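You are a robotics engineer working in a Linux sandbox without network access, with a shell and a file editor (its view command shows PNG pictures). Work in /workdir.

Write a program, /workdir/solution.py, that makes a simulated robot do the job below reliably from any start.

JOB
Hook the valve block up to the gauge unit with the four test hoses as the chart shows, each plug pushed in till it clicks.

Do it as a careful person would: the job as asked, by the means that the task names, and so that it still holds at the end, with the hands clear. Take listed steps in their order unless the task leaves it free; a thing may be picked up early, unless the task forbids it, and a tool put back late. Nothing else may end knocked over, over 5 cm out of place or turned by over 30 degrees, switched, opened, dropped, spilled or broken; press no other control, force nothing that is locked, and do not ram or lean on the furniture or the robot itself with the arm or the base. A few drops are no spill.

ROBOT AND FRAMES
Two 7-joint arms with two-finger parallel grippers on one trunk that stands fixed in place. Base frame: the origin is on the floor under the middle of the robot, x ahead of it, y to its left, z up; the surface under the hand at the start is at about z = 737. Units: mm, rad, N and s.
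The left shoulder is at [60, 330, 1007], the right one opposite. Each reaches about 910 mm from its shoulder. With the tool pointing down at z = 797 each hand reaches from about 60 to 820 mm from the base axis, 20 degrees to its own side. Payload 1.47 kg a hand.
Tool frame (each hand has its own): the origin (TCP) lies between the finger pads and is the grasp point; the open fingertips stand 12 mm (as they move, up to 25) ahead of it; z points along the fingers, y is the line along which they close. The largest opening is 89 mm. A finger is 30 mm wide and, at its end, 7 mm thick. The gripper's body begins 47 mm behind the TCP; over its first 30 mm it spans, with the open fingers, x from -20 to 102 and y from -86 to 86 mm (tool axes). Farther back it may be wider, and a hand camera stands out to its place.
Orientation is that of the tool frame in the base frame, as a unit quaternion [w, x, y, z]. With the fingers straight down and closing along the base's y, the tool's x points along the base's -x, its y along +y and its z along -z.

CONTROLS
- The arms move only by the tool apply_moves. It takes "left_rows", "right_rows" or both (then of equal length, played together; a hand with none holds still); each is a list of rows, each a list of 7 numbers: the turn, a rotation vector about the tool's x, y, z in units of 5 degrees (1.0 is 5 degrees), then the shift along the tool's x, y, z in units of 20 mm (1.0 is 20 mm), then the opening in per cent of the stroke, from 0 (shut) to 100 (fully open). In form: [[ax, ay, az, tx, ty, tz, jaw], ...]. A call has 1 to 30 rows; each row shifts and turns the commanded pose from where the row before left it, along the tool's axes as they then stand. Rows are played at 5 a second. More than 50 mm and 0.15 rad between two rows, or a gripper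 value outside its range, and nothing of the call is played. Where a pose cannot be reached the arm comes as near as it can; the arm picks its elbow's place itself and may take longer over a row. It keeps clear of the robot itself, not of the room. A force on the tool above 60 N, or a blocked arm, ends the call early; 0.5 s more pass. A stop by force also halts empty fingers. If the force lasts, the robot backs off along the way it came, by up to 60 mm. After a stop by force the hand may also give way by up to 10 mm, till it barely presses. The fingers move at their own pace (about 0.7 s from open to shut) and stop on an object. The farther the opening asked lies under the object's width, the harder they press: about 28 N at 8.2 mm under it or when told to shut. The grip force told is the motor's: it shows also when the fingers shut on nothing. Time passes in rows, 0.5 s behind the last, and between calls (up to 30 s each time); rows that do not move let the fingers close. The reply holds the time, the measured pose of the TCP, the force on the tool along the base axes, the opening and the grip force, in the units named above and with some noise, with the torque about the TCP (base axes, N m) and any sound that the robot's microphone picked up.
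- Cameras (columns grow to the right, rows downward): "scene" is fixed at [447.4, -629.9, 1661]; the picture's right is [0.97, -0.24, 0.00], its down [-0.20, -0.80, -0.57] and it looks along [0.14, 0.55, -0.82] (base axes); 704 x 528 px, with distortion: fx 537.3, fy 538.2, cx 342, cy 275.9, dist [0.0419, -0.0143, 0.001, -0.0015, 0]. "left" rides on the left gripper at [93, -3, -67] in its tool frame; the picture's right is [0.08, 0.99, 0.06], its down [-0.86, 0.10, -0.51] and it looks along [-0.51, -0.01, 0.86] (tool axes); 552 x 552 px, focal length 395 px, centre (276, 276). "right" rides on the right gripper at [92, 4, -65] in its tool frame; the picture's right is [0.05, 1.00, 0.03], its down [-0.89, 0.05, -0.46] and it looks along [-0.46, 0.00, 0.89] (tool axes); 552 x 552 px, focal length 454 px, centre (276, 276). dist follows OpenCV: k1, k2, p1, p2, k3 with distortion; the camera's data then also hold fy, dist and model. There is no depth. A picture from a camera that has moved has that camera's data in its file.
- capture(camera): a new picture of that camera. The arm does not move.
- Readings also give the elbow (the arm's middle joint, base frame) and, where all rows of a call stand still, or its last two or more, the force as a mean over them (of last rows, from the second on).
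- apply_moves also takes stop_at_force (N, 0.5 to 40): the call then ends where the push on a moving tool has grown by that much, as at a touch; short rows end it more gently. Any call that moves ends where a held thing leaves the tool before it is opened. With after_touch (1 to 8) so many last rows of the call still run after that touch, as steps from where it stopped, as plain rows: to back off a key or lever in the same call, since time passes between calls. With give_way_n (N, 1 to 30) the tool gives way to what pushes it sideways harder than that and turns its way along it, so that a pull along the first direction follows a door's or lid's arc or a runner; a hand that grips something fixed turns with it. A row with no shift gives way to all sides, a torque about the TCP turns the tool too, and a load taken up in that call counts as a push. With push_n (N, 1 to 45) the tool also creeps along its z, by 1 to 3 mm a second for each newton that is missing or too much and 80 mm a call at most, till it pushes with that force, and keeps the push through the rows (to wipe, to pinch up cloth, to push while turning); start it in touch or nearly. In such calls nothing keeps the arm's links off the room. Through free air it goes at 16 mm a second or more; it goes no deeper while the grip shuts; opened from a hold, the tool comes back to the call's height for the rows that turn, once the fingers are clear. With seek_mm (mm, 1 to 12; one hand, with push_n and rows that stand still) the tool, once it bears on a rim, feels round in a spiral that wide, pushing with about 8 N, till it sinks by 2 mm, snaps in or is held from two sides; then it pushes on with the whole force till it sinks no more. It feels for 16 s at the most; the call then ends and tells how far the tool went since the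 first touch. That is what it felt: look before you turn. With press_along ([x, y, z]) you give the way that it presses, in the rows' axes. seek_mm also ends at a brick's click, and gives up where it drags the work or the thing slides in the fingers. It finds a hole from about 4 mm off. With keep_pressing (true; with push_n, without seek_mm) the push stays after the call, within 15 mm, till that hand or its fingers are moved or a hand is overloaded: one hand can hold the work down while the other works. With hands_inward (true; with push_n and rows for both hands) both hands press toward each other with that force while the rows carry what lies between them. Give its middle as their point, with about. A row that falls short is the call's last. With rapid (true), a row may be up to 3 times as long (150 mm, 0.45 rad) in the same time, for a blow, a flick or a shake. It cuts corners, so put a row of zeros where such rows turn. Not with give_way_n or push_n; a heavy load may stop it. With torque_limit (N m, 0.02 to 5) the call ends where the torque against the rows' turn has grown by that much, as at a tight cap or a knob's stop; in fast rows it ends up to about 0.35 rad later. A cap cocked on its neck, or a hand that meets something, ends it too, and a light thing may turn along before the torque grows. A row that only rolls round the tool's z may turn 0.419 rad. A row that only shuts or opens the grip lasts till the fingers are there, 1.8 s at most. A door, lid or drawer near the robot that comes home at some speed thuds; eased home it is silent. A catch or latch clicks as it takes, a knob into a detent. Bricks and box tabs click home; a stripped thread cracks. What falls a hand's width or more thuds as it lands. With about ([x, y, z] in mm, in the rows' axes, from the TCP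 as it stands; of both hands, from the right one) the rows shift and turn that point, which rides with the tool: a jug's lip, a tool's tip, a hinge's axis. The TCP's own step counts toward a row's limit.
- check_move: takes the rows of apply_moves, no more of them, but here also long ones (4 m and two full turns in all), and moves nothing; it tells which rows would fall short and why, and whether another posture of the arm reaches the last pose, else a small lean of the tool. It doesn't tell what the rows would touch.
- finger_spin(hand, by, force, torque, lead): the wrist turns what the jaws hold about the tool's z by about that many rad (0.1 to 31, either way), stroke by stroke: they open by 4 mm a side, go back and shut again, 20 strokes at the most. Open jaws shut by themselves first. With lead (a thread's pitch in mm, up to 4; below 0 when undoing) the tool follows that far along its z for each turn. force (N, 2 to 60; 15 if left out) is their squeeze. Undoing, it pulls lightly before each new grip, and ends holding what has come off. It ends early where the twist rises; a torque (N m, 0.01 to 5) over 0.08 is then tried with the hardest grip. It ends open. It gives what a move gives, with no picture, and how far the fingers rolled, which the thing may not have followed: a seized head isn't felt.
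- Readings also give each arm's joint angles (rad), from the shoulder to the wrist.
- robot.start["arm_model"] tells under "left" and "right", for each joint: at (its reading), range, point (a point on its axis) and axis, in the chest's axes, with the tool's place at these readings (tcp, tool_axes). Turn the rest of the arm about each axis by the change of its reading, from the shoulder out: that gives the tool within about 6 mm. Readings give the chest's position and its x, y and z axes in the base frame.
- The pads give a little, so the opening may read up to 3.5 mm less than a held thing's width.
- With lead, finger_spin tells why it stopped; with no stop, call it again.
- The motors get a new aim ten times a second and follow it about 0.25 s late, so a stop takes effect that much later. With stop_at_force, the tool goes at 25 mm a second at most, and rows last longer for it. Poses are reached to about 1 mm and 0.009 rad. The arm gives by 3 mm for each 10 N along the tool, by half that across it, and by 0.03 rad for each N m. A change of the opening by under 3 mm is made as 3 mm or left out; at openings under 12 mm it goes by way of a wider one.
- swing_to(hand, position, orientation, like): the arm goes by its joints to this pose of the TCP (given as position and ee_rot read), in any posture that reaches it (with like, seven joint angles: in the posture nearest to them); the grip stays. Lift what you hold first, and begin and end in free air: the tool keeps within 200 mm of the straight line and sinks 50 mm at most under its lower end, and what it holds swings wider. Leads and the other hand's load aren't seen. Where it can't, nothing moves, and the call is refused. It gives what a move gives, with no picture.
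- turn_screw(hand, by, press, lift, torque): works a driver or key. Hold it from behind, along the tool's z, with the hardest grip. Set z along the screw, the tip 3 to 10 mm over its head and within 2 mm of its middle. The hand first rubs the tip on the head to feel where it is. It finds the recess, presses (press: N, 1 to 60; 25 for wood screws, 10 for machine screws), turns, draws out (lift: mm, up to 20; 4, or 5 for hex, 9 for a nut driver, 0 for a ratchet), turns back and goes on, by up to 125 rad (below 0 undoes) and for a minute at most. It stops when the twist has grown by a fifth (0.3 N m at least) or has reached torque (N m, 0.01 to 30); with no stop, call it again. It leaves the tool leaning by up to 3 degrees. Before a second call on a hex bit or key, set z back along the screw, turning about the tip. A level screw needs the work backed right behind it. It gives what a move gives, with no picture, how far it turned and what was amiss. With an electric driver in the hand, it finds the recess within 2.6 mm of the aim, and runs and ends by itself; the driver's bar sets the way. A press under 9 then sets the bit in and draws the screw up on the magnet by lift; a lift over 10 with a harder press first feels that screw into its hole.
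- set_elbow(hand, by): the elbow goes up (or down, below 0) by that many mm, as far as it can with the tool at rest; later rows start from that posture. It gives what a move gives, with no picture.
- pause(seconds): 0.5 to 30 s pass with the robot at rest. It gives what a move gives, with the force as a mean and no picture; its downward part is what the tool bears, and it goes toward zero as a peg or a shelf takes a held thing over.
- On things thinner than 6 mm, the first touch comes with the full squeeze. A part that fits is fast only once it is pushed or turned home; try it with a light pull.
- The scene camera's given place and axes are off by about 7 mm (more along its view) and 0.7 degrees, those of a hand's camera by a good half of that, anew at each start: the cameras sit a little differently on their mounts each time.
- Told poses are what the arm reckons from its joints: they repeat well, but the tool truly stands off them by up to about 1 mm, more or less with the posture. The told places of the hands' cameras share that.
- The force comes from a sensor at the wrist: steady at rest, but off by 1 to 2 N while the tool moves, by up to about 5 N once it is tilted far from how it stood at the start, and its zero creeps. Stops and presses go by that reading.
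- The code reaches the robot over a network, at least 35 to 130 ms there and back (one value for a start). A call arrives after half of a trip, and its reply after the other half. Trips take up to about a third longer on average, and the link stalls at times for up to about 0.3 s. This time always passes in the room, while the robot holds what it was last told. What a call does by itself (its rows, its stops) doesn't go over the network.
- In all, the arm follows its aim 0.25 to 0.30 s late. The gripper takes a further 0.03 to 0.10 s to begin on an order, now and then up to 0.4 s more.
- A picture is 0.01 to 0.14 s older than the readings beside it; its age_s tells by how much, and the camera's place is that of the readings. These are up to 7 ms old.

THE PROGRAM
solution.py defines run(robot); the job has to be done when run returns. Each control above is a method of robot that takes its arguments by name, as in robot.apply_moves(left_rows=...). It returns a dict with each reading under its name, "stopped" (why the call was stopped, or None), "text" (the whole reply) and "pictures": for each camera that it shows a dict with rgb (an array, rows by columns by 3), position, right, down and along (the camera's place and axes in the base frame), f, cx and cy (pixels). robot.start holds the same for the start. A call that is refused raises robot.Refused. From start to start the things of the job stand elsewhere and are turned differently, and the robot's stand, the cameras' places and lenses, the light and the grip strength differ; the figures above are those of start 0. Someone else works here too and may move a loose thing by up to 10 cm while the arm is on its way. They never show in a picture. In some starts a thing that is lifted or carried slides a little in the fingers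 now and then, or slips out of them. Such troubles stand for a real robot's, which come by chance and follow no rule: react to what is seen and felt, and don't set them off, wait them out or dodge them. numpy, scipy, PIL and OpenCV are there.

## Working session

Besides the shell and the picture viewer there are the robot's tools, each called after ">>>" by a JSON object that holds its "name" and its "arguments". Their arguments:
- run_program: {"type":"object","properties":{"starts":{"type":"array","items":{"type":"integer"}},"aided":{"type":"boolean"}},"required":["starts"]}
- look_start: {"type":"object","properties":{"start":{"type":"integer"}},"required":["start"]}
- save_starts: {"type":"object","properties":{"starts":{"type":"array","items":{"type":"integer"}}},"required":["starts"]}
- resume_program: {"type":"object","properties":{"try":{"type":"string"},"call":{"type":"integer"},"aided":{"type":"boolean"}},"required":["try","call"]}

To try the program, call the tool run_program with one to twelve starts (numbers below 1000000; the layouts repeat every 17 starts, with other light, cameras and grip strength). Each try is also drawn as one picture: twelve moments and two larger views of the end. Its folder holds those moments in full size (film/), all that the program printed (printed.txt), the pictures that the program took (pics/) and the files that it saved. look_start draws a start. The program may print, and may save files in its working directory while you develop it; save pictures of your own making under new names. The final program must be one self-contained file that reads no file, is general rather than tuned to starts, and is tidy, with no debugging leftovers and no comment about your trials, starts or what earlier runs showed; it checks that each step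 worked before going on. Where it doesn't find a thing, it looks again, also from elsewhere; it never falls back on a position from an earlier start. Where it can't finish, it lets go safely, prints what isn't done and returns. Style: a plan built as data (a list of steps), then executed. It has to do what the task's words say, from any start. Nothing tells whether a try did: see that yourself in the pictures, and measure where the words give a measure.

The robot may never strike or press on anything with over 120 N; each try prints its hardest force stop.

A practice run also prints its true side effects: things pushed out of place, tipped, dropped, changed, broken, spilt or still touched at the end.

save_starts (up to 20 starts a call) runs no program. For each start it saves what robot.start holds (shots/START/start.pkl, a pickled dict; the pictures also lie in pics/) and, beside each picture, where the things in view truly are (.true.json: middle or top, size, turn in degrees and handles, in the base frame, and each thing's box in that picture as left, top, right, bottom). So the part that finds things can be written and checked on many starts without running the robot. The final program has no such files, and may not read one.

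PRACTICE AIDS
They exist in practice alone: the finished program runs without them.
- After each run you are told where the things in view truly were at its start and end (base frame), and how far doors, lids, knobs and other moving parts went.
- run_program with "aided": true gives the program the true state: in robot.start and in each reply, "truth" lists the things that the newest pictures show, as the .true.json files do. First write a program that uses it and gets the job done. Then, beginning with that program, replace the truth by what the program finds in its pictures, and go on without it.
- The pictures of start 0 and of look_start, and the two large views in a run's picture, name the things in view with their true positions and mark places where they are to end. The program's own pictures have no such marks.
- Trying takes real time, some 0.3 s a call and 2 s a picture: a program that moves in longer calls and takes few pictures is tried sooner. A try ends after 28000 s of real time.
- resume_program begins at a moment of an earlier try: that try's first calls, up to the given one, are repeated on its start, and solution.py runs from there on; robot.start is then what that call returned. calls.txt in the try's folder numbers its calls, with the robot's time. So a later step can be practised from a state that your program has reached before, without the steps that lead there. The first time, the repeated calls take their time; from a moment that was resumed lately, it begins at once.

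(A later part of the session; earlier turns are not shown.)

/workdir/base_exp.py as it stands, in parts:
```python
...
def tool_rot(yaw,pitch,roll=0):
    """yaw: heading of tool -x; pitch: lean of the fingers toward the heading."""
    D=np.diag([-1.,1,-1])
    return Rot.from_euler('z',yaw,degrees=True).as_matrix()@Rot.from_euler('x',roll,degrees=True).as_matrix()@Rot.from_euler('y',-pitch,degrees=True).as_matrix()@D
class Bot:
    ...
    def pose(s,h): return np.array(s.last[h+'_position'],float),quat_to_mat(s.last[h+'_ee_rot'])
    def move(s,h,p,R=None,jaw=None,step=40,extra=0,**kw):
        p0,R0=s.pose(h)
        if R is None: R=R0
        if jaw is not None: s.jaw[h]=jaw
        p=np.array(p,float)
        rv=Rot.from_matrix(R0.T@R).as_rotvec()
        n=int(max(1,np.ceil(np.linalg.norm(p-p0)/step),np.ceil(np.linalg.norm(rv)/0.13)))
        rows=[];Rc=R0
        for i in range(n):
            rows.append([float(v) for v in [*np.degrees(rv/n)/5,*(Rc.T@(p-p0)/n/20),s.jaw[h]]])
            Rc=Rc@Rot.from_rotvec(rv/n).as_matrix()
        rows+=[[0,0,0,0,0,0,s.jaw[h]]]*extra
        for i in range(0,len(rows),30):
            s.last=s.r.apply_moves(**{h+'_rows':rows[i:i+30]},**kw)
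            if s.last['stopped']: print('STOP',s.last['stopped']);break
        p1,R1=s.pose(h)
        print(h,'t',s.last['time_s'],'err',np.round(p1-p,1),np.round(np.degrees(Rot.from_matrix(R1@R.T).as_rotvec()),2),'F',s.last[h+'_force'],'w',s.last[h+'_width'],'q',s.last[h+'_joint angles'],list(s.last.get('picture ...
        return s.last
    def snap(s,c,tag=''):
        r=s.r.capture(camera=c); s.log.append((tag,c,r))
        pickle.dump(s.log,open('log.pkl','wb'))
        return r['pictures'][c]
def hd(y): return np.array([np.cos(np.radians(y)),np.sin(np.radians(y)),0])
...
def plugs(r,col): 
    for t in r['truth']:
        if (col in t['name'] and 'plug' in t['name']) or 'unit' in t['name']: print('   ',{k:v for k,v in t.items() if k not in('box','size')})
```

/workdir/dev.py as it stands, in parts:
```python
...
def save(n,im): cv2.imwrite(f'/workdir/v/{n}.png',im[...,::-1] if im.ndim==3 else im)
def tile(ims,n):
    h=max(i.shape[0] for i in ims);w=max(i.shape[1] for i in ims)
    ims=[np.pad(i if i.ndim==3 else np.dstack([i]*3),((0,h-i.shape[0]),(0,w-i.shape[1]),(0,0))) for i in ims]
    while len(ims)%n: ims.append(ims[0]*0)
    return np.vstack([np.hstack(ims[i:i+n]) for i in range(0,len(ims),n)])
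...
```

```bash
cd /workdir && head -22 runs/003_start0/printed.txt | cut -c1-200 | grep -v '^left_'; cat > showlog.py <<'EOF'
import sys
from dev import *
L=pickle.load(open(sys.argv[1]+'/log.pkl','rb'))
ims=[cv2.putText(np.ascontiguousarray(r['pictures'][c]['rgb'][::-1,::-1] if c!='scene' else r['pictures'][c]['rgb'][:,76:628]),f'{i} {t}',(5,540 if c!='scene' else 20),0,.7,(255,255,0),2) for i,(t,c,r) in enumerate(L)]
if len(sys.argv)>2: ims=[ims[i] for i in eval(sys.argv[2])]
save('a',cv2.resize(tile(ims,min(5,len(ims))),None,fx=.7,fy=.7,interpolation=cv2.INTER_AREA))
EOF
python3 showlog.py runs/003_start0
```

```text
[373.4, 117.8, 1116.3]
[373.4, 117.8, 1116.3]
[373.4, 117.8, 1116.3]
left t 6.8 err [ 0.3 -0.7 -0.3] [-0.02 -0.04 -0.06] F [0.2, 0.6, 0.0] w 31.9 q [0.641, 0.85, -0.386, 1.124, 0.063, 1.478, -0.724] []
left t 8.0 err [ 0.8 -0.5  3.8] [-0.11 -0.92 -0.02] F [-4.6, 0.8, 7.0] w 31.6 q [0.637, 0.934, -0.356, 1.229, 0.068, 1.278, -0.693] []
STOP stopped in row 3 (left hand): the force on the tool changed by as much as was asked; the commanded pose now lies on the row's line, as far along as the tool got
left t 9.5 err [ 1.2 -0.8 20.8] [-0.04 -1.79  0.15] F [-0.2, 0.3, 0.4] w 31.9 q [0.644, 0.925, -0.358, 1.25, 0.065, 1.253, -0.682] []
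touch [631.3, 131.2, 777.6] [630.09616754 131.97702648 764.78975916] time_s: 9.5
l
left t 10.4 err [ 0.2 -0.3  0.6] [-0.1   0.    0.06] F [-0.7, -0.1, 1.7] w 31.9 q [0.627, 0.944, -0.349, 1.204, 0.072, 1.306, -0.696] []
left t 11.9 err [-0.1  0.5  0.1] [-0.08  0.25  0.09] F [0.9, -0.3, 0.5] w 0.0 q [0.625, 0.946, -0.347, 1.197, 0.072, 1.312, -0.698] []
grip [630.2, 132.2, 779.8] 0.0 21.9
g [8.30072290e+00 3.38247972e-02 3.45490845e+01]
STOP stopped in row 2 (left hand): the held thing left the tool; the commanded pose is now the measured one
left t 13.4 err [ 0.  -0.4 -1.3] [ 0.03 -0.2  -0.08] F [0.6, 0.1, -0.3] w 0.0 q [0.63, 0.881, -0.353, 1.185, 0.051, 1.381, -0.703] []
left t 16.1 err [ 0.  -0.1 -0.2] [ 0.16  0.01 -0.03] F [0.0, 0.0, -0.2] w 0.0 q [0.747, 0.572, -0.218, 1.766, -0.311, 0.853, -1.325] []
```

View /workdir/v/a.png

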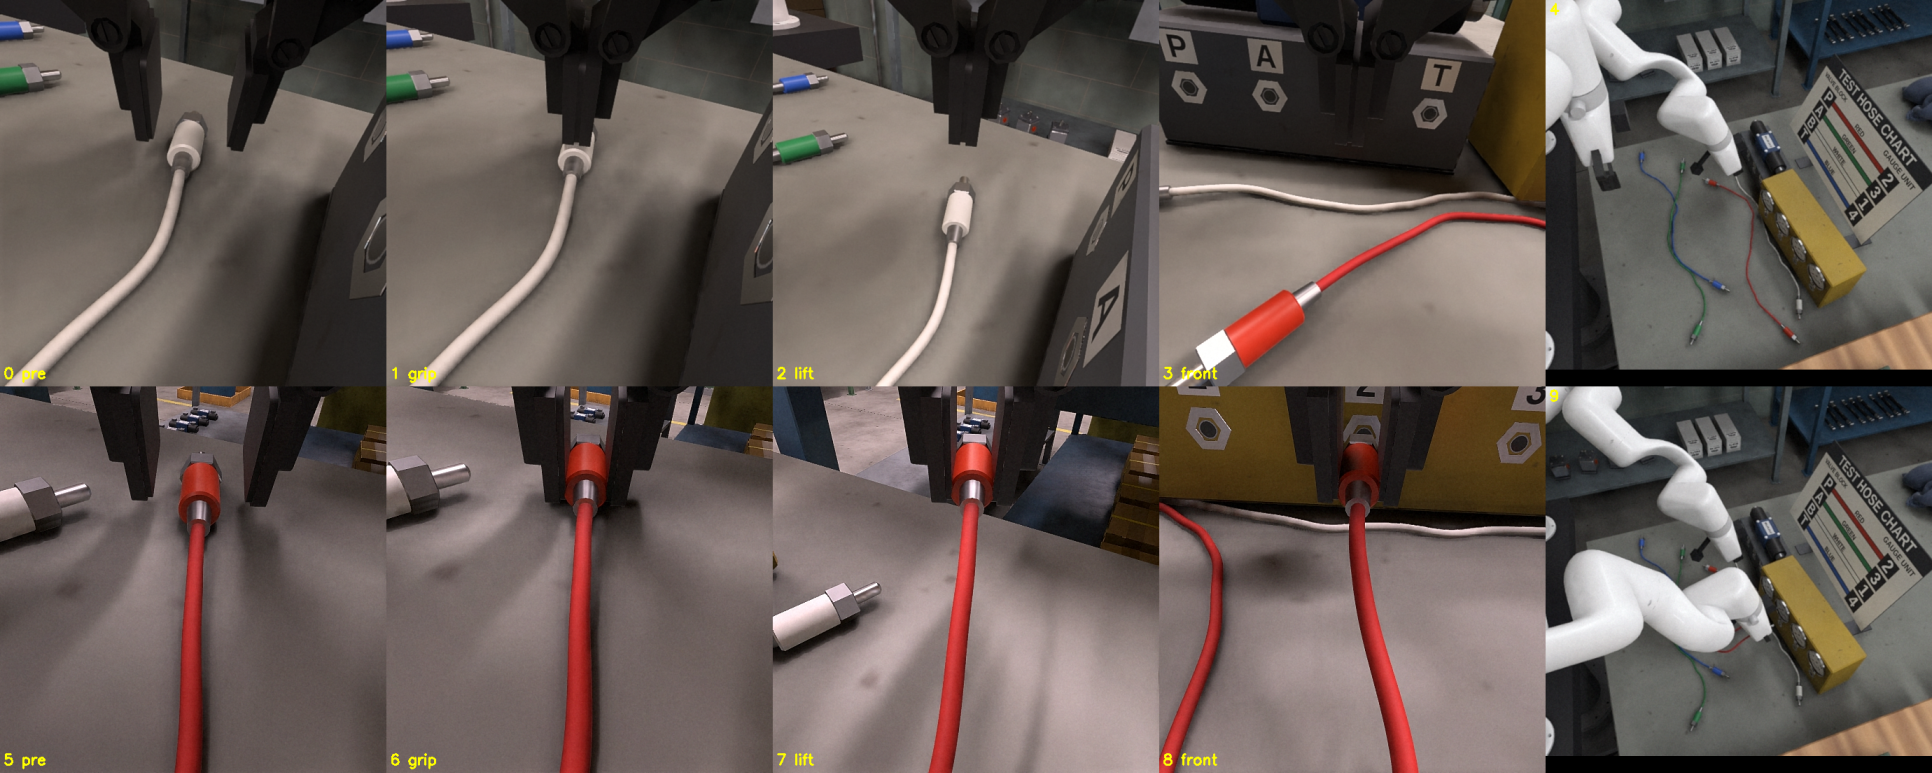

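```bash
cd /workdir && cat >> base_exp.py <<'EOF'
def extra(r,h):
    std=('stopped','text','time_s','truth','pictures','chest position','chest axes')
    print('  >>',r['time_s'],r['stopped'],r[h+'_position'],r[h+'_force'],r[h+'_ft_torque'],r[h+'_width'],{k:v for k,v in r.items() if k not in std and not k.startswith(('left_','right_')) and 'allow' not in k},[k for k in r if k.startswith(h+'_')][8:])
EOF
cat base_exp.py > solution.py; cat >> solution.py <<'EOF'
def run(robot):
    b=Bot(robot); h='right'; b.jaw[h]=0; d=hd(11)
    p,R=b.pose(h)
    r=b.move(h,p+20*d,R,step=2,stop_at_force=4); extra(r,h); b.snap(h,'touch'); plugs(b.log[-1][2],'red')
    for f in (10,15,20,28):
        p,R=b.pose(h)
        r=b.last=robot.apply_moves(right_rows=[[0,0,0,0,0,0,0]]*3,push_n=f,seek_mm=4,press_along=list(R.T@d)); extra(r,h); b.snap(h,'seek%d'%f); plugs(b.log[-1][2],'red')
        if 'click' in r['text']: break
    print(r['text'][-500:])
    p,R=b.pose(h)
    r=b.move(h,p-6*d,R,step=1,stop_at_force=4); extra(r,h); b.snap(h,'pull'); plugs(b.log[-1][2],'red')
    b.move(h,p,R)
    b.move(h,p,R,jaw=36,extra=1)
    b.move(h,p+40*Z-20*d,R);b.snap(h,'off'); plugs(b.log[-1][2],'red')
    b.move(h,p+140*Z-150*d,R);b.snap(h,'off'); plugs(b.log[-1][2],'red')
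EOF
```

```text
(no output)
```

>>> {"name": "resume_program", "arguments": {"try": "003_start0", "call": 29, "aided": true}}

```text
start 0: the program ran to its end; ended at 100 s after 18 calls; force stops 0; side effects: none; picture: runs/004_start0/film.png
truly, at the start (base frame, mm): red gauge hose middle [629.0, -187.0, 740.0]; red hose plug middle [569.0, 45.0, 744.0], turned 141.0 degrees; red hose plug middle [659.0, -443.0, 744.0], turned 119.0 degrees; green gauge hose middle [453.0, -129.0, 741.0]; green hose plug middle [503.0, 132.0, 744.0], turned 75.0 degrees; green hose plug middle [438.0, -384.0, 744.0], turned 48.0 degrees; white gauge hose middle [681.0, -119.0, 740.0]; white hose plug middle [622.0, 146.0, 744.0], turned 120.0 degrees; white hose plug middle [697.0, -389.0, 744.0], turned 69.0 degrees; blue gauge hose middle [436.0, -49.0, 740.0]; blue hose plug middle [384.0, 204.0, 744.0], turned 70.0 degrees; blue hose plug middle [525.0, -286.0, 744.0], turned 138.0 degrees
truly, at the end (base frame, mm): red gauge hose middle [619.0, -141.0, 749.0]; red hose plug middle [569.0, 46.0, 744.0], turned 142.0 degrees; red hose plug middle [692.0, -208.0, 783.0], turned 82.0 degrees; green gauge hose middle [453.0, -129.0, 741.0]; green hose plug middle [503.0, 132.0, 744.0], turned 75.0 degrees; green hose plug middle [438.0, -384.0, 744.0], turned 48.0 degrees; white gauge hose middle [682.0, -119.0, 740.0]; white hose plug middle [623.0, 147.0, 744.0], turned 117.0 degrees; white hose plug middle [697.0, -389.0, 744.0], turned 71.0 degrees; blue gauge hose middle [436.0, -49.0, 740.0]; blue hose plug middle [384.0, 204.0, 744.0], turned 70.0 degrees; blue hose plug middle [525.0, -286.0, 744.0], turned 138.0 degrees; gauge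 unit middle [760.0, -233.0, 813.0], turned -79.0 degrees
.283, -0.524]
the right tool went since the first touch: [0.9, -1.9, -0.5]
chest position: [-0.2, -0.0, 1007.2]
chest axes: [[1.0, 0.0, 0.0002], [0.0, 1.0, 0.0], [-0.0002, 0.0, 1.0]]
STOP stopped in row 6 (right hand): the force on the tool changed by as much as was asked; the commanded pose now lies on the row's line, as far along as the tool got
right t 94.9 err [ 5.8  1.1 -0.1] [ 0.01 -0.13  0.01] F [0.1, 0.1, -2.5] w 14.8 q [-0.204, 0.649, 0.433, 1.749, -0.347, 0.6, -2.92] []
  >> 94.9 stopped in row 6 (right hand): the force on the tool changed by as much as was asked; the commanded pose now lies on the row's line, as far along as the tool got [680.8, -211.5, 807.2] [0.1, 0.1, -2.5] [0.06, -0.06, 0.06] 14.8 {'stopped in row 6 (right hand)': "the force on the tool changed by as much as was asked; the commanded pose now lies on the row's line, as far along as the tool got"} []
    {'name': 'red hose plug', 'centre': [569.0, 46.0, 744.0], 'yaw': 142.0, 'tilt': 90, 'foot_top_z': [737.0, 752.0]}
    {'name': 'red hose plug', 'centre': [692.0, -208.0, 783.0], 'yaw': 74.0, 'tilt': 87, 'foot_top_z': [773.0, 793.0]}
    {'name': 'gauge unit', 'centre': [760.0, -233.0, 813.0], 'yaw': -79.0, 'tilt': 0, 'foot_top_z': [737.0, 889.0]}
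right t 95.9 err [-0.1  0.  -0.1] [ 0.01 -0.13  0.01] F [0.1, 0.1, -3.0] w 14.8 q [-0.204, 0.649, 0.433, 1.749, -0.347, 0.602, -2.92] []
right t 97.0 err [-0.5 -0.9  1. ] [ 0.01 -0.13  0.01] F [0.2, -0.3, 0.1] w 31.6 q [-0.206, 0.646, 0.435, 1.749, -0.346, 0.604, -2.923] []
right t 98.1 err [ 0.1  0.6 -0.2] [ 0.04 -0.23 -0.11] F [0.2, -0.4, -0.1] w 31.6 q [-0.257, 0.525, 0.485, 1.827, -0.3, 0.646, -2.943] []
    {'name': 'red hose plug', 'centre': [569.0, 46.0, 744.0], 'yaw': 142.0, 'tilt': 90, 'foot_top_z': [737.0, 752.0]}
    {'name': 'red hose plug', 'centre': [692.0, -208.0, 783.0], 'yaw': 82.0, 'tilt': 88, 'foot_top_z': [773.0, 792.0]}
    {'name': 'gauge unit', 'centre': [760.0, -233.0, 813.0], 'yaw': -79.0, 'tilt': 0, 'foot_top_z': [737.0, 889.0]}
right t 100.2 err [0.9 1.7 0.4] [-0.36  0.2  -0.03] F [0.0, 0.1, -0.1] w 31.6 q [-1.691, 0.223, 1.909, 2.238, -0.241, 0.782, -2.953] []
    {'name': 'red hose plug', 'centre': [569.0, 46.0, 744.0], 'yaw': 142.0, 'tilt': 90, 'foot_top_z': [737.0, 752.0]}
    {'name': 'red hose plug', 'centre': [692.0, -208.0, 783.0], 'yaw': 82.0, 'tilt': 88, 'foot_top_z': [773.0, 792.0]}
    {'name': 'gauge unit', 'centre': [760.0, -233.0, 813.0], 'yaw': -79.0, 'tilt': 0, 'foot_top_z': [737.0, 889.0]}
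```

```bash
cd /workdir && grep -E '>>|-20[0-9].0, 7' runs/004_start0/printed.txt | cut -c1-420 | head -10; python3 showlog.py runs/004_start0 "[0,1,4,6,7]"
```

```text
  >> 36.5 None [665.9, -212.6, 808.0] [-2.8, -1.0, 0.3] [0.05, 0.05, 0.03] 14.8 {} []
    {'name': 'red hose plug', 'centre': [682.0, -209.0, 786.0], 'yaw': -153.0, 'tilt': 90, 'foot_top_z': [778.0, 793.0]}
  >> 40.9 stopped in row 3 (right hand): it sank and bears again, or is held from two sides; the commanded pose is now the measured one [674.3, -211.2, 806.5] [0.6, -0.4, -0.6] [0.07, 0.01, 0.02] 14.8 {'the right tool went since the first touch': [8.1, 1.5, -0.8], 'stopped in row 3 (right hand)': 'it sank and bears again, or is held from two sides; the commanded pose is now the measured one'} ['right_elbow']
    {'name': 'red hose plug', 'centre': [689.0, -208.0, 783.0], 'yaw': 57.0, 'tilt': 86, 'foot_top_z': [773.0, 793.0]}
  >> 58.3 None [677.1, -209.9, 805.4] [-9.1, -1.9, 7.6] [0.01, 0.01, 0.01] 14.8 {'the right tool went since the first touch': [2.5, 1.1, -0.3]} ['right_elbow']
    {'name': 'red hose plug', 'centre': [691.0, -208.0, 782.0], 'yaw': 88.0, 'tilt': 88, 'foot_top_z': [772.0, 792.0]}
  >> 75.5 stopped in row 3 (right hand): it sank and bears again, or is held from two sides; the commanded pose is now the measured one [679.7, -209.7, 807.4] [0.0, -0.9, -0.3] [0.04, 0.09, 0.03] 14.5 {'the right tool went since the first touch': [2.5, 0.4, 2.3], 'stopped in row 3 (right hand)': 'it sank and bears again, or is held from two sides; the commanded pose is now the measured one'} ['right_elbow']
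    {'name': 'red hose plug', 'centre': [691.0, -208.0, 783.0], 'yaw': 78.0, 'tilt': 85, 'foot_top_z': [773.0, 794.0]}
  >> 93.0 None [680.9, -211.5, 807.3] [-7.5, -1.5, 0.9] [0.02, -0.03, 0.1] 14.8 {'the right tool went since the first touch': [0.9, -1.9, -0.5]} ['right_elbow']
    {'name': 'red hose plug', 'centre': [692.0, -208.0, 783.0], 'yaw': 73.0, 'tilt': 87, 'foot_top_z': [773.0, 793.0]}
```

View /workdir/v/a.png

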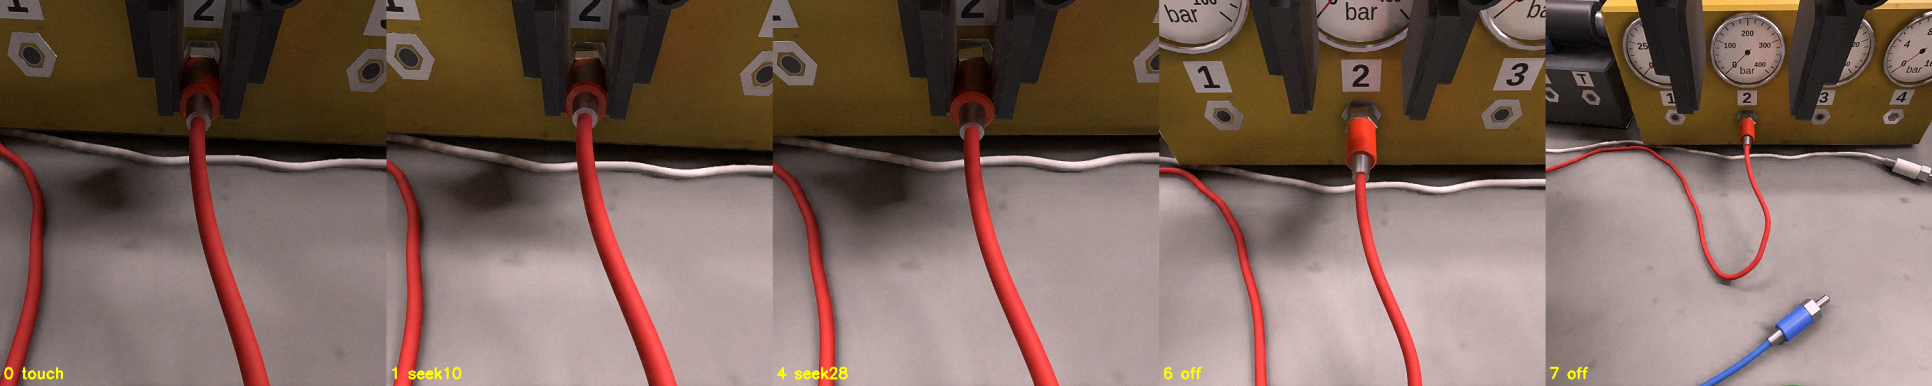

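```bash
cd /workdir && grep -i -c -E 'sound|click' runs/004_start0/printed.txt; cat base_exp.py > solution.py; cat >> solution.py <<'EOF'
def run(robot):
    b=Bot(robot); h='right'; b.jaw[h]=0; d=hd(11)
    p,R=b.pose(h)
    r=b.move(h,p+16*d-2.7*Z,R,step=4); p0=b.pose(h)[0]
    def st(x):
        r=b.last=robot.apply_moves(right_rows=[[0,0,0,*(R.T@d*x/20),0]])
        F=np.array(r[h+'_force']); e=b.pose(h)[0]-p0
        print(round(e@d,1),round(e[2],1),'F',round(F@d,1),round(F@hd(101),1),F[2],r['stopped'],[l for l in r['text'].split('\n') if not l.startswith(('left','right','chest','time'))])
        return F@d
    for i in range(30):
        if st(1)<-38: break
    b.snap(h,'in'); plugs(b.log[-1][2],'red')
    for i in range(22):
        if st(-1)>30: break
    b.snap(h,'out'); plugs(b.log[-1][2],'red')
EOF
```

```text
0
```

>>> {"name": "resume_program", "arguments": {"try": "003_start0", "call": 29, "aided": true}}

```text
start 0: the program ran to its end; ended at 82 s after 55 calls; force stops 0; side effects: th red hose b is still touched; picture: runs/005_start0/film.png
truly, at the start (base frame, mm): red gauge hose middle [629.0, -187.0, 740.0]; red hose plug middle [569.0, 45.0, 744.0], turned 141.0 degrees; red hose plug middle [659.0, -443.0, 744.0], turned 119.0 degrees; green gauge hose middle [453.0, -129.0, 741.0]; green hose plug middle [503.0, 132.0, 744.0], turned 75.0 degrees; green hose plug middle [438.0, -384.0, 744.0], turned 48.0 degrees; white gauge hose middle [681.0, -119.0, 740.0]; white hose plug middle [622.0, 146.0, 744.0], turned 120.0 degrees; white hose plug middle [697.0, -389.0, 744.0], turned 69.0 degrees; blue gauge hose middle [436.0, -49.0, 740.0]; blue hose plug middle [384.0, 204.0, 744.0], turned 70.0 degrees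; blue hose plug middle [525.0, -286.0, 744.0], turned 138.0 degrees
truly, at the end (base frame, mm): red gauge hose middle [619.0, -141.0, 749.0]; red hose plug middle [569.0, 46.0, 744.0], turned 141.0 degrees; red hose plug middle [694.0, -207.0, 783.0], turned 79.0 degrees; green gauge hose middle [453.0, -129.0, 741.0]; green hose plug middle [503.0, 132.0, 744.0], turned 75.0 degrees; green hose plug middle [438.0, -384.0, 744.0], turned 48.0 degrees; white gauge hose middle [682.0, -119.0, 740.0]; white hose plug middle [623.0, 147.0, 744.0], turned 117.0 degrees; white hose plug middle [697.0, -389.0, 744.0], turned 71.0 degrees; blue gauge hose middle [436.0, -49.0, 740.0]; blue hose plug middle [384.0, 204.0, 744.0], turned 70.0 degrees; blue hose plug middle [525.0, -286.0, 744.0], turned 138.0 degrees; gauge unit middle [759.0, -233.0, 813.0], turned -79.0 degrees
 -0.4 F 0.1 -0.4 -0.3 None []
2.4 -0.2 F 0.0 -0.3 0.0 None []
3.7 -0.2 F 0.1 -0.4 0.0 None []
3.7 -0.4 F -0.0 -0.6 -0.5 None []
4.6 -1.1 F -1.3 -0.4 -0.5 None []
4.8 -0.7 F -2.5 -1.0 -1.2 None []
6.4 -0.1 F -3.4 -0.5 -0.7 None []
6.8 -0.2 F -4.1 -1.0 0.1 None []
7.3 -0.6 F -5.2 -0.9 0.5 None []
7.6 -0.8 F -6.1 -0.6 0.8 None []
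9.0 -0.2 F -5.3 -0.8 -0.1 None []
9.9 -0.3 F -5.3 -0.9 0.4 None []
10.1 -0.2 F -6.0 -1.0 -0.3 None []
10.6 -0.7 F -8.2 -0.7 0.7 None []
10.8 -0.7 F -8.8 -1.3 0.8 None []
11.2 -0.9 F -10.3 -1.1 1.2 None []
11.7 -1.2 F -12.5 -0.6 1.9 None []
12.2 -1.1 F -12.4 -0.8 1.7 None []
12.8 -1.3 F -14.8 -1.2 1.8 None []
13.1 -1.5 F -15.4 -1.3 1.9 None []
14.0 -1.6 F -14.1 -0.6 -0.2 None []
14.1 -1.8 F -18.1 -1.1 3.3 None []
14.1 -1.8 F -18.0 -1.1 3.4 None []
16.1 -1.7 F -16.0 -1.5 3.3 None []
17.1 -1.7 F -16.3 -1.0 3.0 None ['heard: snap']
18.0 -1.7 F -17.0 -1.3 3.2 None []
18.1 -1.7 F -18.6 -1.2 4.0 None []
18.4 -1.6 F -21.2 -1.7 4.8 None []
19.1 -1.5 F -22.3 -1.6 5.6 None []
19.4 -1.4 F -23.3 -1.5 6.0 None []
    {'name': 'red hose plug', 'centre': [569.0, 46.0, 744.0], 'yaw': 141.0, 'tilt': 90, 'foot_top_z': [737.0, 752.0]}
    {'name': 'red hose plug', 'centre': [696.0, -207.0, 782.0], 'yaw': 115.0, 'tilt': 91, 'foot_top_z': [773.0, 790.0]}
    {'name': 'gauge unit', 'centre': [760.0, -233.0, 813.0], 'yaw': -79.0, 'tilt': 0, 'foot_top_z': [737.0, 889.0]}
19.5 -1.4 F -21.2 -2.0 5.2 None []
19.5 -1.4 F -18.2 -1.3 3.9 None []
19.5 -1.5 F -16.4 -1.7 3.2 None []
19.5 -1.4 F -16.2 -1.6 3.0 None []
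19.3 -1.4 F -13.1 -1.1 1.7 None []
19.3 -1.4 F -10.7 -1.3 0.9 None []
19.2 -1.4 F -7.4 -0.9 -0.2 None []
19.2 -1.4 F -4.9 -1.0 -1.2 None []
19.2 -1.3 F -3.0 -1.6 -2.1 None []
18.9 -0.5 F -1.0 -0.7 -3.1 None []
18.9 -0.4 F -0.4 -0.4 -3.1 None []
18.8 -0.3 F 2.1 -1.0 -3.2 None []
18.5 0.0 F 5.3 -0.6 -4.4 None []
18.5 0.0 F 7.3 -1.0 -4.4 None []
18.3 0.0 F 9.9 -0.5 -5.4 None []
18.2 0.0 F 9.5 -0.3 -5.2 None []
18.0 0.2 F 12.1 -0.7 -6.3 None []
16.7 0.1 F 12.8 -0.6 -7.2 None []
16.6 0.1 F 14.8 -1.0 -7.2 None []
16.5 0.2 F 15.9 -0.2 -8.0 None []
16.2 0.3 F 17.6 -0.5 -8.2 None []
15.8 0.4 F 19.0 -0.9 -8.8 None []
    {'name': 'red hose plug', 'centre': [569.0, 46.0, 744.0], 'yaw': 141.0, 'tilt': 90, 'foot_top_z': [737.0, 752.0]}
    {'name': 'red hose plug', 'centre': [694.0, -207.0, 783.0], 'yaw': 79.0, 'tilt': 87, 'foot_top_z': [773.0, 792.0]}
    {'name': 'gauge unit', 'centre': [759.0, -233.0, 813.0], 'yaw': -79.0, 'tilt': 0, 'foot_top_z': [737.0, 889.0]}
```

```bash
cd /workdir && head -36 runs/005_start0/printed.txt | cut -c1-150
```

```text
right t 35.3 err [-0.9 -0.9  0.3] [ 0.02  0.   -0.11] F [0.3, -0.3, -0.1] w 14.8 q [-0.012, 0.524, 0.199, 1.97, -0.258, 0.316, -2.953] []
1.5 -0.4 F 0.1 -0.4 -0.3 None []
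2.4 -0.2 F 0.0 -0.3 0.0 None []
3.7 -0.2 F 0.1 -0.4 0.0 None []
3.7 -0.4 F -0.0 -0.6 -0.5 None []
4.6 -1.1 F -1.3 -0.4 -0.5 None []
4.8 -0.7 F -2.5 -1.0 -1.2 None []
6.4 -0.1 F -3.4 -0.5 -0.7 None []
6.8 -0.2 F -4.1 -1.0 0.1 None []
7.3 -0.6 F -5.2 -0.9 0.5 None []
7.6 -0.8 F -6.1 -0.6 0.8 None []
9.0 -0.2 F -5.3 -0.8 -0.1 None []
9.9 -0.3 F -5.3 -0.9 0.4 None []
10.1 -0.2 F -6.0 -1.0 -0.3 None []
10.6 -0.7 F -8.2 -0.7 0.7 None []
10.8 -0.7 F -8.8 -1.3 0.8 None []
11.2 -0.9 F -10.3 -1.1 1.2 None []
11.7 -1.2 F -12.5 -0.6 1.9 None []
12.2 -1.1 F -12.4 -0.8 1.7 None []
12.8 -1.3 F -14.8 -1.2 1.8 None []
13.1 -1.5 F -15.4 -1.3 1.9 None []
14.0 -1.6 F -14.1 -0.6 -0.2 None []
14.1 -1.8 F -18.1 -1.1 3.3 None []
14.1 -1.8 F -18.0 -1.1 3.4 None []
16.1 -1.7 F -16.0 -1.5 3.3 None []
17.1 -1.7 F -16.3 -1.0 3.0 None ['heard: snap']
18.0 -1.7 F -17.0 -1.3 3.2 None []
18.1 -1.7 F -18.6 -1.2 4.0 None []
18.4 -1.6 F -21.2 -1.7 4.8 None []
19.1 -1.5 F -22.3 -1.6 5.6 None []
19.4 -1.4 F -23.3 -1.5 6.0 None []
    {'name': 'red hose plug', 'centre': [569.0, 46.0, 744.0], 'yaw': 141.0, 'tilt': 90, 'foot_top_z': [737.0, 752.0]}
    {'name': 'red hose plug', 'centre': [696.0, -207.0, 782.0], 'yaw': 115.0, 'tilt': 91, 'foot_top_z': [773.0, 790.0]}
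    {'name': 'gauge unit', 'centre': [760.0, -233.0, 813.0], 'yaw': -79.0, 'tilt': 0, 'foot_top_z': [737.0, 889.0]}
19.5 -1.4 F -21.2 -2.0 5.2 None []
19.5 -1.4 F -18.2 -1.3 3.9 None []
```

```bash
cd /workdir && cat base_exp.py > solution.py; cat >> solution.py <<'EOF'
def run(robot):
    b=Bot(robot); h='right'; b.jaw[h]=0; d=hd(11)
    p,R=b.pose(h)
    r=b.move(h,p+16*d-2.7*Z,R,step=4); p0=b.pose(h)[0]
    def st(x,n=1,**kw):
        r=b.last=robot.apply_moves(right_rows=[[0,0,0,*(R.T@d*x/20),0]]*n,**kw)
        F=np.array(r[h+'_force']); e=b.pose(h)[0]-p0
        print(round(e@d,1),round(e[2],1),'F',round(F@d,1),round(F@hd(101),1),F[2],r['stopped'],r.get('heard'))
        return F@d
    st(2,14)
    for i in range(12):
        f=st(2)
        if i%3==2: b.snap(h,'in'); plugs(b.log[-1][2],'red')
        if f<-45: break
EOF
```

```text
(no output)
```

>>> {"name": "resume_program", "arguments": {"try": "003_start0", "call": 29, "aided": true}}

```text
start 0: the program ran to its end; ended at 50 s after 18 calls; force stops 1, the hardest at 60 N; side effects: th unit is still touched; th red hose b is still touched; picture: runs/006_start0/film.png
truly, at the start (base frame, mm): red gauge hose middle [629.0, -187.0, 740.0]; red hose plug middle [569.0, 45.0, 744.0], turned 141.0 degrees; red hose plug middle [659.0, -443.0, 744.0], turned 119.0 degrees; green gauge hose middle [453.0, -129.0, 741.0]; green hose plug middle [503.0, 132.0, 744.0], turned 75.0 degrees; green hose plug middle [438.0, -384.0, 744.0], turned 48.0 degrees; white gauge hose middle [681.0, -119.0, 740.0]; white hose plug middle [622.0, 146.0, 744.0], turned 120.0 degrees; white hose plug middle [697.0, -389.0, 744.0], turned 69.0 degrees; blue gauge hose middle [436.0, -49.0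, 740.0]; blue hose plug middle [384.0, 204.0, 744.0], turned 70.0 degrees; blue hose plug middle [525.0, -286.0, 744.0], turned 138.0 degrees
truly, at the end (base frame, mm): red gauge hose middle [624.0, -141.0, 748.0]; red hose plug middle [569.0, 46.0, 744.0], turned 141.0 degrees; red hose plug middle [707.0, -202.0, 781.0], turned 118.0 degrees; green gauge hose middle [453.0, -129.0, 741.0]; green hose plug middle [503.0, 132.0, 744.0], turned 75.0 degrees; green hose plug middle [438.0, -384.0, 744.0], turned 48.0 degrees; white gauge hose middle [684.0, -116.0, 740.0]; white hose plug middle [623.0, 147.0, 744.0], turned 117.0 degrees; white hose plug middle [697.0, -387.0, 744.0], turned 74.0 degrees; blue gauge hose middle [436.0, -49.0, 740.0]; blue hose plug middle [384.0, 204.0, 744.0], turned 70.0 degrees; blue hose plug middle [525.0, -286.0, 744.0], turned 138.0 degrees; gauge unit middle [771.0, -229.0, 813.0], turned -80.0 degrees
right t 35.3 err [-0.9 -0.9  0.3] [ 0.02  0.   -0.11] F [0.3, -0.3, -0.1] w 14.8 q [-0.012, 0.524, 0.199, 1.97, -0.258, 0.316, -2.953] []
19.5 -1.7 F -23.9 -0.8 7.2 None snap
20.0 -1.6 F -26.0 -1.3 8.9 None None
23.7 -1.3 F -24.5 0.2 8.1 None None
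23.9 -1.3 F -28.5 0.3 9.3 None None
    {'name': 'red hose plug', 'centre': [569.0, 46.0, 744.0], 'yaw': 141.0, 'tilt': 90, 'foot_top_z': [737.0, 752.0]}
    {'name': 'red hose plug', 'centre': [698.0, -205.0, 781.0], 'yaw': 126.0, 'tilt': 92, 'foot_top_z': [773.0, 790.0]}
    {'name': 'gauge unit', 'centre': [762.0, -232.0, 813.0], 'yaw': -79.0, 'tilt': 0, 'foot_top_z': [737.0, 889.0]}
24.1 -1.5 F -31.9 -0.2 10.7 None None
28.4 -1.8 F -25.5 1.2 7.8 None None
29.3 -1.7 F -23.5 0.7 4.5 None None
    {'name': 'red hose plug', 'centre': [569.0, 46.0, 744.0], 'yaw': 141.0, 'tilt': 90, 'foot_top_z': [737.0, 752.0]}
    {'name': 'red hose plug', 'centre': [703.0, -203.0, 781.0], 'yaw': 128.0, 'tilt': 92, 'foot_top_z': [772.0, 790.0]}
    {'name': 'gauge unit', 'centre': [767.0, -230.0, 813.0], 'yaw': -80.0, 'tilt': 0, 'foot_top_z': [737.0, 888.0]}
33.0 -1.4 F -22.6 1.5 5.7 None None
33.4 -1.6 F -28.3 1.6 9.6 None None
33.3 -1.5 F -4.7 -0.5 2.2 stopped in row 1 (right hand): the force on the tool passed its limit at 60 N (the readings are from after the stop); the commanded pose is now the measured one None
    {'name': 'red hose plug', 'centre': [569.0, 46.0, 744.0], 'yaw': 141.0, 'tilt': 90, 'foot_top_z': [737.0, 752.0]}
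    {'name': 'red hose plug', 'centre': [707.0, -202.0, 781.0], 'yaw': 120.0, 'tilt': 92, 'foot_top_z': [771.0, 790.0]}
    {'name': 'gauge unit', 'centre': [770.0, -229.0, 813.0], 'yaw': -80.0, 'tilt': 0, 'foot_top_z': [737.0, 888.0]}
33.4 -1.4 F -10.1 -0.5 4.1 None None
33.4 -1.3 F -13.3 -0.8 5.6 None None
33.4 -1.4 F -15.5 -1.1 4.9 None None
    {'name': 'red hose plug', 'centre': [569.0, 46.0, 744.0], 'yaw': 141.0, 'tilt': 90, 'foot_top_z': [737.0, 752.0]}
    {'name': 'red hose plug', 'centre': [707.0, -202.0, 781.0], 'yaw': 118.0, 'tilt': 92, 'foot_top_z': [772.0, 790.0]}
    {'name': 'gauge unit', 'centre': [771.0, -229.0, 813.0], 'yaw': -80.0, 'tilt': 0, 'foot_top_z': [737.0, 888.0]}
```

```bash
cd /workdir
cat base_exp.py > solution.py; cat >> solution.py <<'EOF'
def run(robot):
    import io,contextlib
    b=Bot(robot)
    with contextlib.redirect_stdout(io.StringIO()):
        b.move('left',[480,110,960],tool_rot(0,30),jaw=30,extra=1); b.snap('left','front')
        b.move('right',[480,-190,960],tool_rot(0,30),jaw=30,extra=1); b.snap('right','front')
        b.move('right',[520,-90,1030],tool_rot(0,55),extra=1); b.snap('right','chart')
        b.move('right',[560,-290,1120],tool_rot(0,-18),extra=1)
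        b.move('left',[560,160,1120],tool_rot(0,-18),extra=1); b.snap('left','top'); b.snap('right','top')
        b.snap('scene')
EOF
```

```text
(no output)
```

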